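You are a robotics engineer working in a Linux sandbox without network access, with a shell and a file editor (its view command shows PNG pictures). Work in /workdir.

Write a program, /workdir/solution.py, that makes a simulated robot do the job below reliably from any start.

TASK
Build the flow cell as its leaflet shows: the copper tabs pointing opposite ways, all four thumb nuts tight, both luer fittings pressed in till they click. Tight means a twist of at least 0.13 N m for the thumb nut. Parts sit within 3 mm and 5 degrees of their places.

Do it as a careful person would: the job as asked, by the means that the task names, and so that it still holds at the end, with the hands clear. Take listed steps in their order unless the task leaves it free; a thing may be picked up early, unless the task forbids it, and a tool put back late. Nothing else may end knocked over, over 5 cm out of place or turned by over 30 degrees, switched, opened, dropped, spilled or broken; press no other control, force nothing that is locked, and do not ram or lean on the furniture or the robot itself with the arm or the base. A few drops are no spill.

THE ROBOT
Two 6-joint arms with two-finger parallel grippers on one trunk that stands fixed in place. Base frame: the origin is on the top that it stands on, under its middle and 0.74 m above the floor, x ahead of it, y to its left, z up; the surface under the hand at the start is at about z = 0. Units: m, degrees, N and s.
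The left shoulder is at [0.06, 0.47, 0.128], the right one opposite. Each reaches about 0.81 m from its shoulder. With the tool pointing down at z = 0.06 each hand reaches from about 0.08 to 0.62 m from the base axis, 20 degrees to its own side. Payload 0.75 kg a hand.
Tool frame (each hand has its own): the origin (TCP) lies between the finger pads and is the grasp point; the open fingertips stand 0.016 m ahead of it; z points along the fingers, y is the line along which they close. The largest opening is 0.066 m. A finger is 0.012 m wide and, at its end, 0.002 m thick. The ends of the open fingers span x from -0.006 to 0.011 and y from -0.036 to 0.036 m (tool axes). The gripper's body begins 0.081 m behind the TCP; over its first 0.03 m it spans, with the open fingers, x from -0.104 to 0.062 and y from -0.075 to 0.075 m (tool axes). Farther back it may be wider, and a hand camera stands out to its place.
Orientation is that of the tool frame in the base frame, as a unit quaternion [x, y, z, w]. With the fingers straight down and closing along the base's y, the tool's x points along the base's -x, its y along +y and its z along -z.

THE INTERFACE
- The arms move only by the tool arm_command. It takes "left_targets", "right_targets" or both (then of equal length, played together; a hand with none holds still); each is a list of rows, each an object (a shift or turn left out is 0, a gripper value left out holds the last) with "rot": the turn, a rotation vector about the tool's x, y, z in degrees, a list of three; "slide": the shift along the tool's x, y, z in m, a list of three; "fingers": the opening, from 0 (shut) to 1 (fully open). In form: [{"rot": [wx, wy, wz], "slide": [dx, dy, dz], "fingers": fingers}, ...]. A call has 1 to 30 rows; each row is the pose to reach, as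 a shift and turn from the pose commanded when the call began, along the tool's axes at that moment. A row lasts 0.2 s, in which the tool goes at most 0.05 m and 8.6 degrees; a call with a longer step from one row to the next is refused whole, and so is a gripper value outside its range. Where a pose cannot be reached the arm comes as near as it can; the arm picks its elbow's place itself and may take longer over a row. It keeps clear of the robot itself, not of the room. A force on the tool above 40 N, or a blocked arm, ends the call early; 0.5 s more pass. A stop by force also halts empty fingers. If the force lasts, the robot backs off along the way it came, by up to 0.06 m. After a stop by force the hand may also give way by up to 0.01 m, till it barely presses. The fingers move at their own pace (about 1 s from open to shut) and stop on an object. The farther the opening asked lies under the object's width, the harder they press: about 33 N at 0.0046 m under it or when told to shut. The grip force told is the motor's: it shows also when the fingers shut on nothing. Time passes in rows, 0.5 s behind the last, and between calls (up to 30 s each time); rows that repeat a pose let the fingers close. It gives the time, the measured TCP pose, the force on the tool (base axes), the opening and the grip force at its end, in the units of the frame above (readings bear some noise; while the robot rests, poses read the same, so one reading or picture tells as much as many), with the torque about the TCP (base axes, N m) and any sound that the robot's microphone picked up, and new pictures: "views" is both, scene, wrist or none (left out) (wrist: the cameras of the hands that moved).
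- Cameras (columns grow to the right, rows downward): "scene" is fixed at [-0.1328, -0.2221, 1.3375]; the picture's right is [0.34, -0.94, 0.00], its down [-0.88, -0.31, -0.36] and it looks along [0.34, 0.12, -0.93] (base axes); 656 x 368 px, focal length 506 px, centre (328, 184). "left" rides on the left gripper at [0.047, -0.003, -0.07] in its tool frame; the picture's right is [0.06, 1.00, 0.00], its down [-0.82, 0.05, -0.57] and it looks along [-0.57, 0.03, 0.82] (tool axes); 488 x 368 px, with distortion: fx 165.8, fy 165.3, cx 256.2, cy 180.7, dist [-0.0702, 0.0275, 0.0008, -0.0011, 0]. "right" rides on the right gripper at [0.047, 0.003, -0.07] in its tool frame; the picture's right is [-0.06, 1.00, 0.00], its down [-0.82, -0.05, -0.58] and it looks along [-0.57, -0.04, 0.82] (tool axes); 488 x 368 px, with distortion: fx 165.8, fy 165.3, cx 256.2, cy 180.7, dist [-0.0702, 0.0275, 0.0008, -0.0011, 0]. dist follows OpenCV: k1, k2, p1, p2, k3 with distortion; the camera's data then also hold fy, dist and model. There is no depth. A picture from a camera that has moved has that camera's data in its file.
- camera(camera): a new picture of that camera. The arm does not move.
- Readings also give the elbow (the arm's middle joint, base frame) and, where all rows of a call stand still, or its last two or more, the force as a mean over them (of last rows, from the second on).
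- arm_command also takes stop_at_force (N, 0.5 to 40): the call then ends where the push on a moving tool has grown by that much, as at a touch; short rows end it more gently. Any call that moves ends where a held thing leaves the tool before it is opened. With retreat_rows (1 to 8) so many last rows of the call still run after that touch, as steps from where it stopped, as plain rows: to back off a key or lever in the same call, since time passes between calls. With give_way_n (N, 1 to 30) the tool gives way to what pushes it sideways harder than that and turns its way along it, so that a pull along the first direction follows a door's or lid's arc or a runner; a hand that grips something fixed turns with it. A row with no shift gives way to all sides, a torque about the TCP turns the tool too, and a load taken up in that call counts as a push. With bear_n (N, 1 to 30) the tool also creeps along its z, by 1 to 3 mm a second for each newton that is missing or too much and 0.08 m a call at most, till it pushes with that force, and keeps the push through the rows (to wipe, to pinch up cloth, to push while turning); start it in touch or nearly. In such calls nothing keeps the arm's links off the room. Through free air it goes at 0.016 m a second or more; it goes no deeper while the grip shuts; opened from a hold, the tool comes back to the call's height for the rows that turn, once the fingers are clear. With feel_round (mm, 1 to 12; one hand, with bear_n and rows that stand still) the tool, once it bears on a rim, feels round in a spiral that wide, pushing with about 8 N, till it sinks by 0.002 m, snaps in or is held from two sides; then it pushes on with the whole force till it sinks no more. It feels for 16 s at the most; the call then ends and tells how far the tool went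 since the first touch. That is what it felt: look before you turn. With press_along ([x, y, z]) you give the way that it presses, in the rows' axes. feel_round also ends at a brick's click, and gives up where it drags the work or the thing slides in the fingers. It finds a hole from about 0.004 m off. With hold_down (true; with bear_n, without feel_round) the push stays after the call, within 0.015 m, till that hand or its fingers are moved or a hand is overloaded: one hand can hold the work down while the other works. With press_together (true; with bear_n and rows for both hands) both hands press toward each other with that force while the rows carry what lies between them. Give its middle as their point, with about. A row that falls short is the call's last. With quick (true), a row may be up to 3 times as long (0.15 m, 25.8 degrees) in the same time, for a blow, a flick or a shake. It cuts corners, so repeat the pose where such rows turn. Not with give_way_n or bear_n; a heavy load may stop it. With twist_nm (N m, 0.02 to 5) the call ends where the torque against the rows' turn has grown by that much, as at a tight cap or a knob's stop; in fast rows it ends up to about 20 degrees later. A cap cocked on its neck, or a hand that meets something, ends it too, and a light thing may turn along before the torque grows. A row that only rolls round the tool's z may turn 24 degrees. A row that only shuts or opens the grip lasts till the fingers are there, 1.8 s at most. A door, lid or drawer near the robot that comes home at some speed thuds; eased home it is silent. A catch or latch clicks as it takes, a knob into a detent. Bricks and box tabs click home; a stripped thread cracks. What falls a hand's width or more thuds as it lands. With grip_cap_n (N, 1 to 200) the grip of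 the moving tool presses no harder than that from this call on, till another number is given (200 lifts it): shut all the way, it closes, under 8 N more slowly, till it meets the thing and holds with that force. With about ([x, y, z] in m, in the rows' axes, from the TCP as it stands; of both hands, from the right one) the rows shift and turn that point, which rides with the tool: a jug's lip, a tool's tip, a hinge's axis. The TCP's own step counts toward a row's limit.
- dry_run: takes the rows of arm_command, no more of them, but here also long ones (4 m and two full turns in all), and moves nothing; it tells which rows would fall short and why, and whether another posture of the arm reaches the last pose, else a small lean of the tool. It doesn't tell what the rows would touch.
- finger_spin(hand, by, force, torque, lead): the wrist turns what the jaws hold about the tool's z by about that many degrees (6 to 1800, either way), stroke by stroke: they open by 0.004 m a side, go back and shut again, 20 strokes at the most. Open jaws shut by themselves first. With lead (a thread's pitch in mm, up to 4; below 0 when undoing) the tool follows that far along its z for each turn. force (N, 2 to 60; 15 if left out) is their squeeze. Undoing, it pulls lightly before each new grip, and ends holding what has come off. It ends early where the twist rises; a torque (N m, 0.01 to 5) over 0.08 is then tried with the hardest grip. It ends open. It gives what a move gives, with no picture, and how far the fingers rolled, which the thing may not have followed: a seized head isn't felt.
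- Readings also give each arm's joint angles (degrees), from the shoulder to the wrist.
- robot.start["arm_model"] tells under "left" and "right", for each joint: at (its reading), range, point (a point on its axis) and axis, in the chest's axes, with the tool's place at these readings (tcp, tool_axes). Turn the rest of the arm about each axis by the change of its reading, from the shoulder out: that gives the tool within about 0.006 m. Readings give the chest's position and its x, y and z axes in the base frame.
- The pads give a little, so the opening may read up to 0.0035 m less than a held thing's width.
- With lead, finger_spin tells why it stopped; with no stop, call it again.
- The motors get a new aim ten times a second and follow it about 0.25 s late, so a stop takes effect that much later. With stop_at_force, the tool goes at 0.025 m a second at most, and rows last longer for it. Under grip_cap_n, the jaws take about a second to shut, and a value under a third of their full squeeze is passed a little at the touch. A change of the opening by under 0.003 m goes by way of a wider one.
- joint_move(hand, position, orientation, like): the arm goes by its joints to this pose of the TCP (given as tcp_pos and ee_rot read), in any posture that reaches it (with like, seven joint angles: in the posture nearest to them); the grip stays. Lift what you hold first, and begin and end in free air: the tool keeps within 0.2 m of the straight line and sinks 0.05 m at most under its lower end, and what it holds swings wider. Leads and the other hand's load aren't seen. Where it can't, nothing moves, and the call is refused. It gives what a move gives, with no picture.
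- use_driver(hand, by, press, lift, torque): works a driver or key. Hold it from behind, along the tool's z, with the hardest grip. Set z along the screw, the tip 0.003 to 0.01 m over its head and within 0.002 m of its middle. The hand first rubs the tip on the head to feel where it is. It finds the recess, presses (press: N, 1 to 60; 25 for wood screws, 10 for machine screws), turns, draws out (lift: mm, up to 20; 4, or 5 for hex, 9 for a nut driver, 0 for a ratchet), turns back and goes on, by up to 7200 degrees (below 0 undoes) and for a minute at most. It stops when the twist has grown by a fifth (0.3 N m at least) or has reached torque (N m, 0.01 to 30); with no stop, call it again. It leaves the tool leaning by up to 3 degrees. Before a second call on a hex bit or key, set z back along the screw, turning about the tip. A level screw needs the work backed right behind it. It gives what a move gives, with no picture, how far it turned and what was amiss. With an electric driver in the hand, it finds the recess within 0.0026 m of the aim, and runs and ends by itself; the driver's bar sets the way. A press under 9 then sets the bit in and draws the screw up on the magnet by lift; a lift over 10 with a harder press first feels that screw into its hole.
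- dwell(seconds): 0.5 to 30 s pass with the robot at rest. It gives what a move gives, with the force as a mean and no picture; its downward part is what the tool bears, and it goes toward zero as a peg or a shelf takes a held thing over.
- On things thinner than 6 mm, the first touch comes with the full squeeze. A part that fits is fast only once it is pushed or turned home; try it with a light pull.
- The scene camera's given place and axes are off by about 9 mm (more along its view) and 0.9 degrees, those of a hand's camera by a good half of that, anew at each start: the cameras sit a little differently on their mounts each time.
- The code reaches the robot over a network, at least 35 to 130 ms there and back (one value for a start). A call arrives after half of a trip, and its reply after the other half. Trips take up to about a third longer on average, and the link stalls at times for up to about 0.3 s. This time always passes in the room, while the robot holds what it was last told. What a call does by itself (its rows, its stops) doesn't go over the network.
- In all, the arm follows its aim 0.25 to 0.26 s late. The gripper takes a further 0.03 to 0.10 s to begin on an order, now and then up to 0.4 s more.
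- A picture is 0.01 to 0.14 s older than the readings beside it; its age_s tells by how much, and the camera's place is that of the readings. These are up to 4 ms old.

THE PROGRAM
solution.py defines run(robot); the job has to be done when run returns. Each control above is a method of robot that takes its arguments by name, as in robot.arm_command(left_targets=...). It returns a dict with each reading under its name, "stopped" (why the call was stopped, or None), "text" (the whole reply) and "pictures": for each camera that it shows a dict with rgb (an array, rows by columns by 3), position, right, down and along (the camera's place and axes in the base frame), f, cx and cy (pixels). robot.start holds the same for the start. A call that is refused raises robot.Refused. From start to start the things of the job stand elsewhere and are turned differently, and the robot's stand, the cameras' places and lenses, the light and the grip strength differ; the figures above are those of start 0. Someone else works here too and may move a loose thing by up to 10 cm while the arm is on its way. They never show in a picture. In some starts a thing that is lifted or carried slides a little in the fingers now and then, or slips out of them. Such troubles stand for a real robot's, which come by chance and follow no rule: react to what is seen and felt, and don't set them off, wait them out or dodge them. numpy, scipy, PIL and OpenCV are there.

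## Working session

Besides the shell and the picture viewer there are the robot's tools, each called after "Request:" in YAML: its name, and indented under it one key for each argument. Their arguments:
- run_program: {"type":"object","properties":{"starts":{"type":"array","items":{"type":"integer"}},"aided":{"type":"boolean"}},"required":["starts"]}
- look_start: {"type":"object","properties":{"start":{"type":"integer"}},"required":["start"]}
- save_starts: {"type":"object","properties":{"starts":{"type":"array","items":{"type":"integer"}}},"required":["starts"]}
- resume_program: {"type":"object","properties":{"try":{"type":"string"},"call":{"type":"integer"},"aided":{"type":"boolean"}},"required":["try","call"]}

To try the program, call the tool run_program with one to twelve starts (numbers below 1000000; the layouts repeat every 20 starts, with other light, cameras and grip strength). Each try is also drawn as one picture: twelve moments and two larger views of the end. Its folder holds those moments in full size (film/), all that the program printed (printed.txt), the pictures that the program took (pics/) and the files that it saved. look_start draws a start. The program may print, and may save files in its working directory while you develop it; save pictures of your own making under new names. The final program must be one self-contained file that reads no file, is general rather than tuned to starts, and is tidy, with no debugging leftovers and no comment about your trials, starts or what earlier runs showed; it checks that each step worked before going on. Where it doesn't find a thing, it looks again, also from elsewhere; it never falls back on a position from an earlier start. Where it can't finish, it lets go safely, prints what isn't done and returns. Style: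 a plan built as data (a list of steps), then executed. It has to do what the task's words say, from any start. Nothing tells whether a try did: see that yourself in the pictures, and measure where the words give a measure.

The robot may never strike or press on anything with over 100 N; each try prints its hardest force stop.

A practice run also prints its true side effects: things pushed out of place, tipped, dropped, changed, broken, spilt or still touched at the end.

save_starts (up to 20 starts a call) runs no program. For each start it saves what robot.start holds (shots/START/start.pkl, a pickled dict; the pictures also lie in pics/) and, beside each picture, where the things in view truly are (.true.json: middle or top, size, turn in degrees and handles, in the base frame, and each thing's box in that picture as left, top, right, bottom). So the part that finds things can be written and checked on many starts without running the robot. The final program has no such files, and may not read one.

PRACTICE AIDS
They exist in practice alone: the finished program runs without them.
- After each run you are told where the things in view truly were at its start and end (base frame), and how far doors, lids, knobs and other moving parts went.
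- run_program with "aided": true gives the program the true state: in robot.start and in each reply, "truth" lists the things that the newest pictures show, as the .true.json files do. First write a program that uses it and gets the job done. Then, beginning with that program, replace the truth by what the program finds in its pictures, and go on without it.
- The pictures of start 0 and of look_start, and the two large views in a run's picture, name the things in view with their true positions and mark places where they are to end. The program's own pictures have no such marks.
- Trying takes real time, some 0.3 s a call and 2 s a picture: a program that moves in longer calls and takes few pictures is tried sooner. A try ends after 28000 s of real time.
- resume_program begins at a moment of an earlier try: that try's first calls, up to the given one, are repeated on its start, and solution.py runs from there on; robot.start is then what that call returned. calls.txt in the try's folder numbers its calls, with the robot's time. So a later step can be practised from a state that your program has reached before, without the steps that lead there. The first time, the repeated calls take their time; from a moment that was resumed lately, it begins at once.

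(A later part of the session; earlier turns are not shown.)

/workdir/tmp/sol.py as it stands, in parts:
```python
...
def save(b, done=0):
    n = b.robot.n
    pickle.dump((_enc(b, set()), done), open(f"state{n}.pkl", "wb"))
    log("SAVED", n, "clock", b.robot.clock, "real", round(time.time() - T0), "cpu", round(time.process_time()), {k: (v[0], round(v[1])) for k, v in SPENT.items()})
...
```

View /workdir/tmp/a.png

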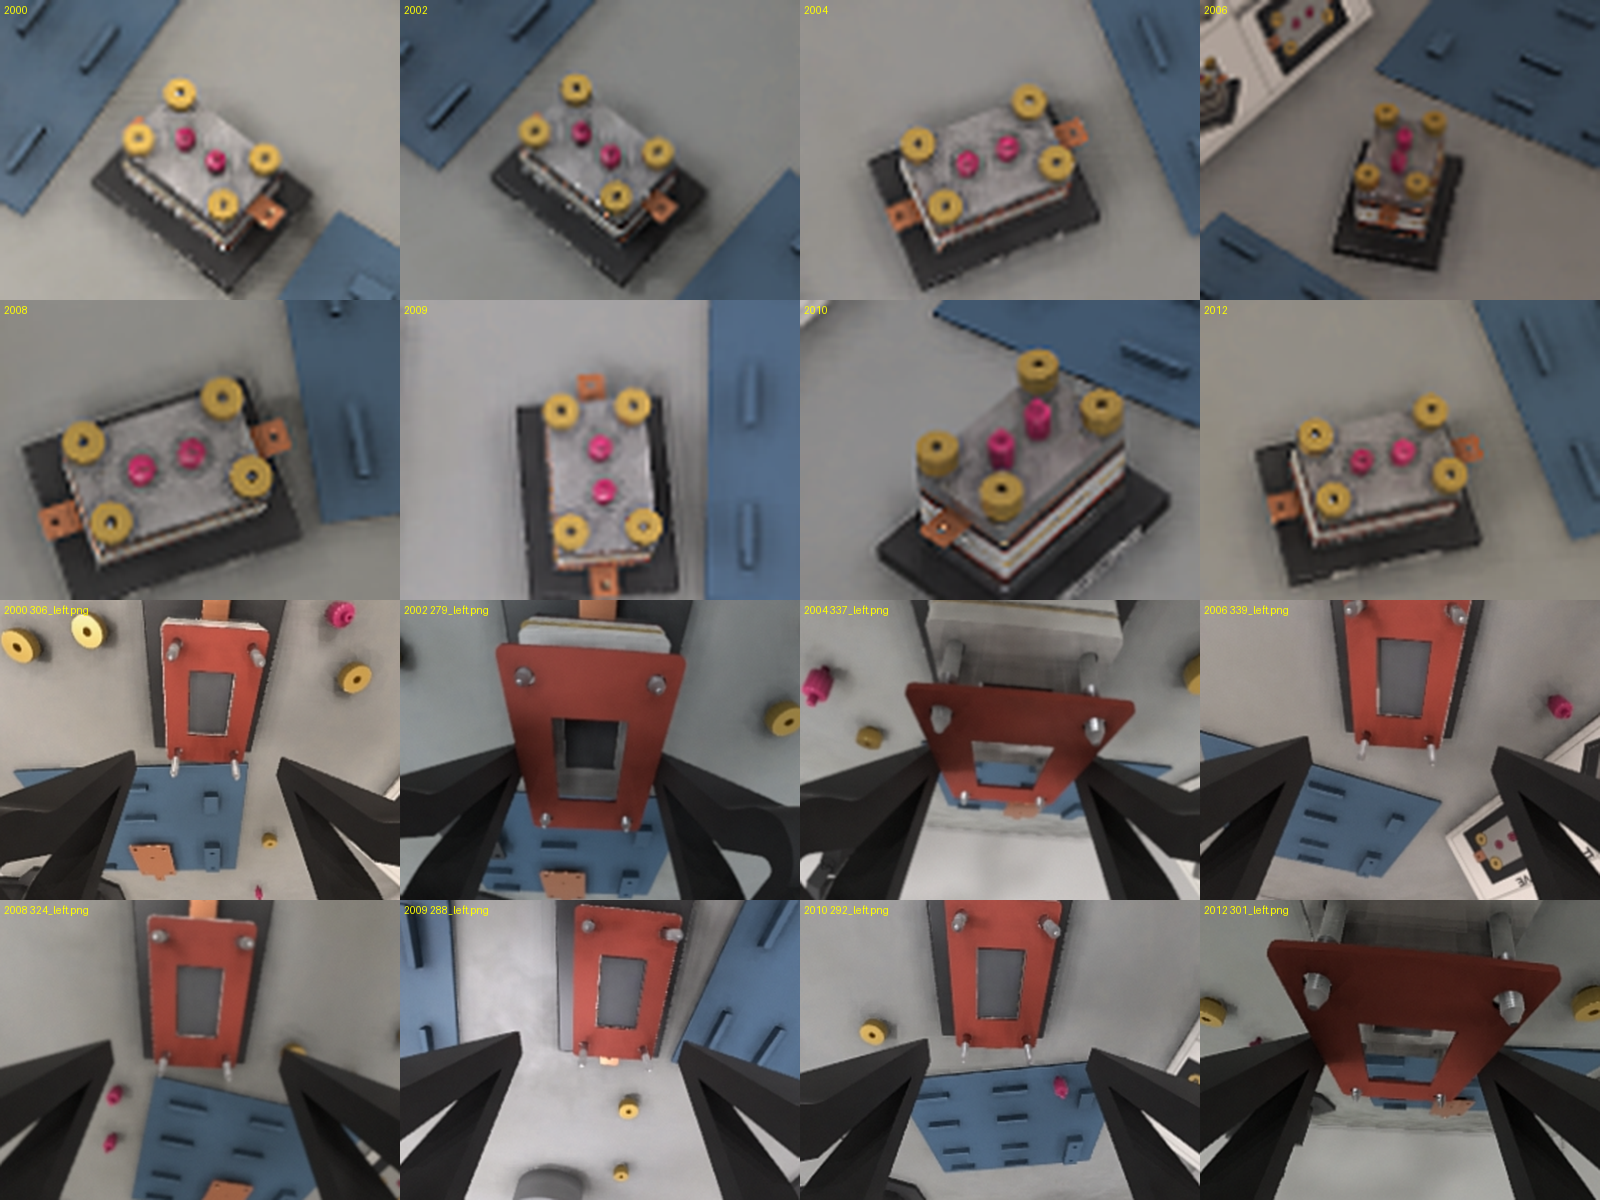

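```bash
cd /workdir; python3 - <<'EOF'
import glob, os
import numpy as np
from PIL import Image, ImageDraw
def pics(r): return sorted(glob.glob(f'runs/{r}/pics/*_left.png')+glob.glob(f'runs/{r}/pics/*_right.png'),key=lambda p:int(os.path.basename(p).split('_')[0]))
num=lambda p:int(os.path.basename(p).split('_')[0])
tiles=[]
for r,n in (('043_start2004',337),('043_start2012',301)):
    ps=pics(r); k=[num(p) for p in ps].index(n); tiles.append((r,ps[k+1]))
ps=[p for p in pics('043_start2006') if 545<num(p)<760]
print([os.path.basename(p)[:-4] for p in ps])
tiles+=[('043_start2006',p) for p in ps[::max(1,len(ps)//28)][:28]]
out=Image.new('RGB',(1600,1000))
for i,(r,p) in enumerate(tiles):
    im=Image.open(p).convert('RGB').crop((106,30,406,255)).resize((266,200),Image.LANCZOS)
    ImageDraw.Draw(im).text((4,4),r[-4:]+' '+os.path.basename(p),fill=(255,255,0)); out.paste(im,(266*(i%6),200*(i//6)))
out.save('tmp/a.png')
EOF
```

```text
['579_left', '581_left', '585_right', '587_right', '590_right', '596_right', '598_right', '601_right', '606_right', '609_right', '613_right', '617_right', '621_right', '626_right', '630_right', '636_right', '640_right', '643_right', '646_right', '648_right', '650_right', '656_right', '658_right', '662_right', '667_right', '669_right', '671_right', '675_right', '677_right', '680_right', '683_right', '685_right', '729_right', '731_right', '733_right', '735_right', '737_right', '741_right', '756_right', '758_right']
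```

View /workdir/tmp/a.png

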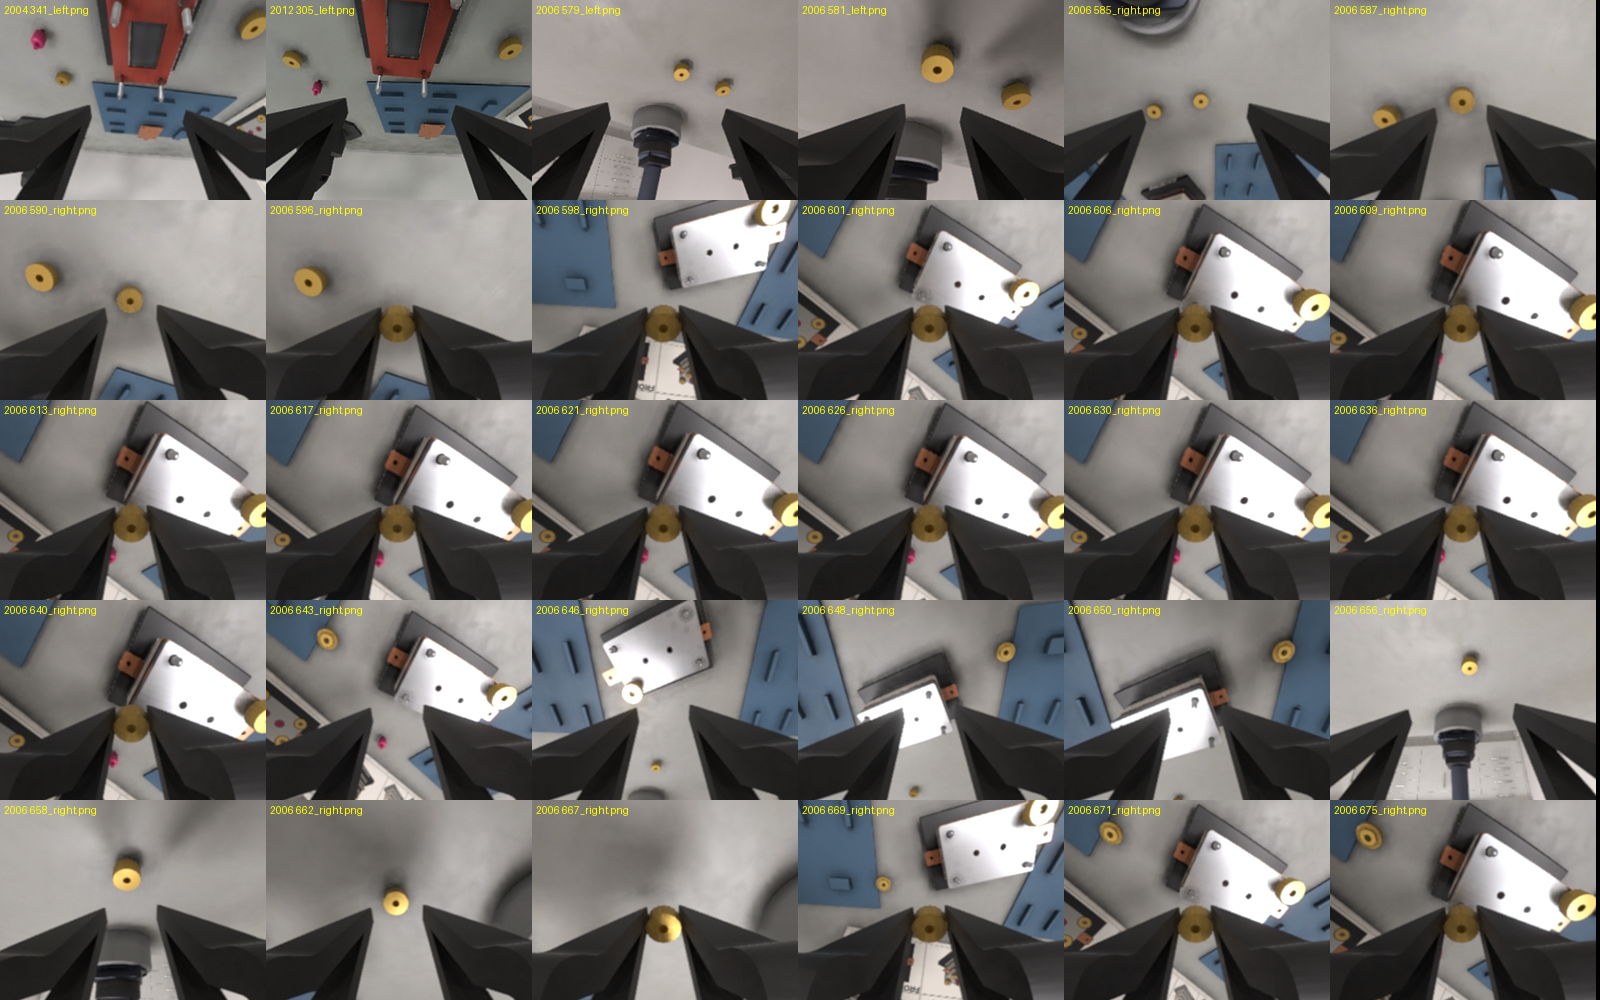

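```bash
cd /workdir; for d in runs/042_* runs/043_*; do cmp -s solution.py $d/solution.py || echo "differs $d"; done; ls -d runs/042_* runs/043_* | wc -l; cat runs/042_*/printed.txt runs/043_*/printed.txt | sed 's/^[^:]*: //' | sort | uniq -c | sort -rn; grep -n "open(\|pickle\|truth\|^import\|^from" solution.py
```

```text
20
     20 The flow cell is built.
      5 the nut isn't down yet
      4 no click was heard from the luer
      3 the fingers didn't get hold of the felt
      2 the frame slipped out of the fingers
      2 the copper slipped out of the fingers
      1 there is no nut on the rod
      1 the nut slipped out of the fingers
      1 the luer lay the wrong way round
      1 the graphite slipped out of the fingers
      1 the fingers didn't get round the nut
      1 the fingers didn't get hold of the nut
      1 the felt won't go in
      1 the felt stood above its place
      1 the base isn't where it was
6:from dataclasses import dataclass, field
7:from functools import cached_property
8:from itertools import islice
10:import cv2
11:import numpy as np
12:from scipy.signal import detrend
13:from scipy.spatial.transform import Rotation
```

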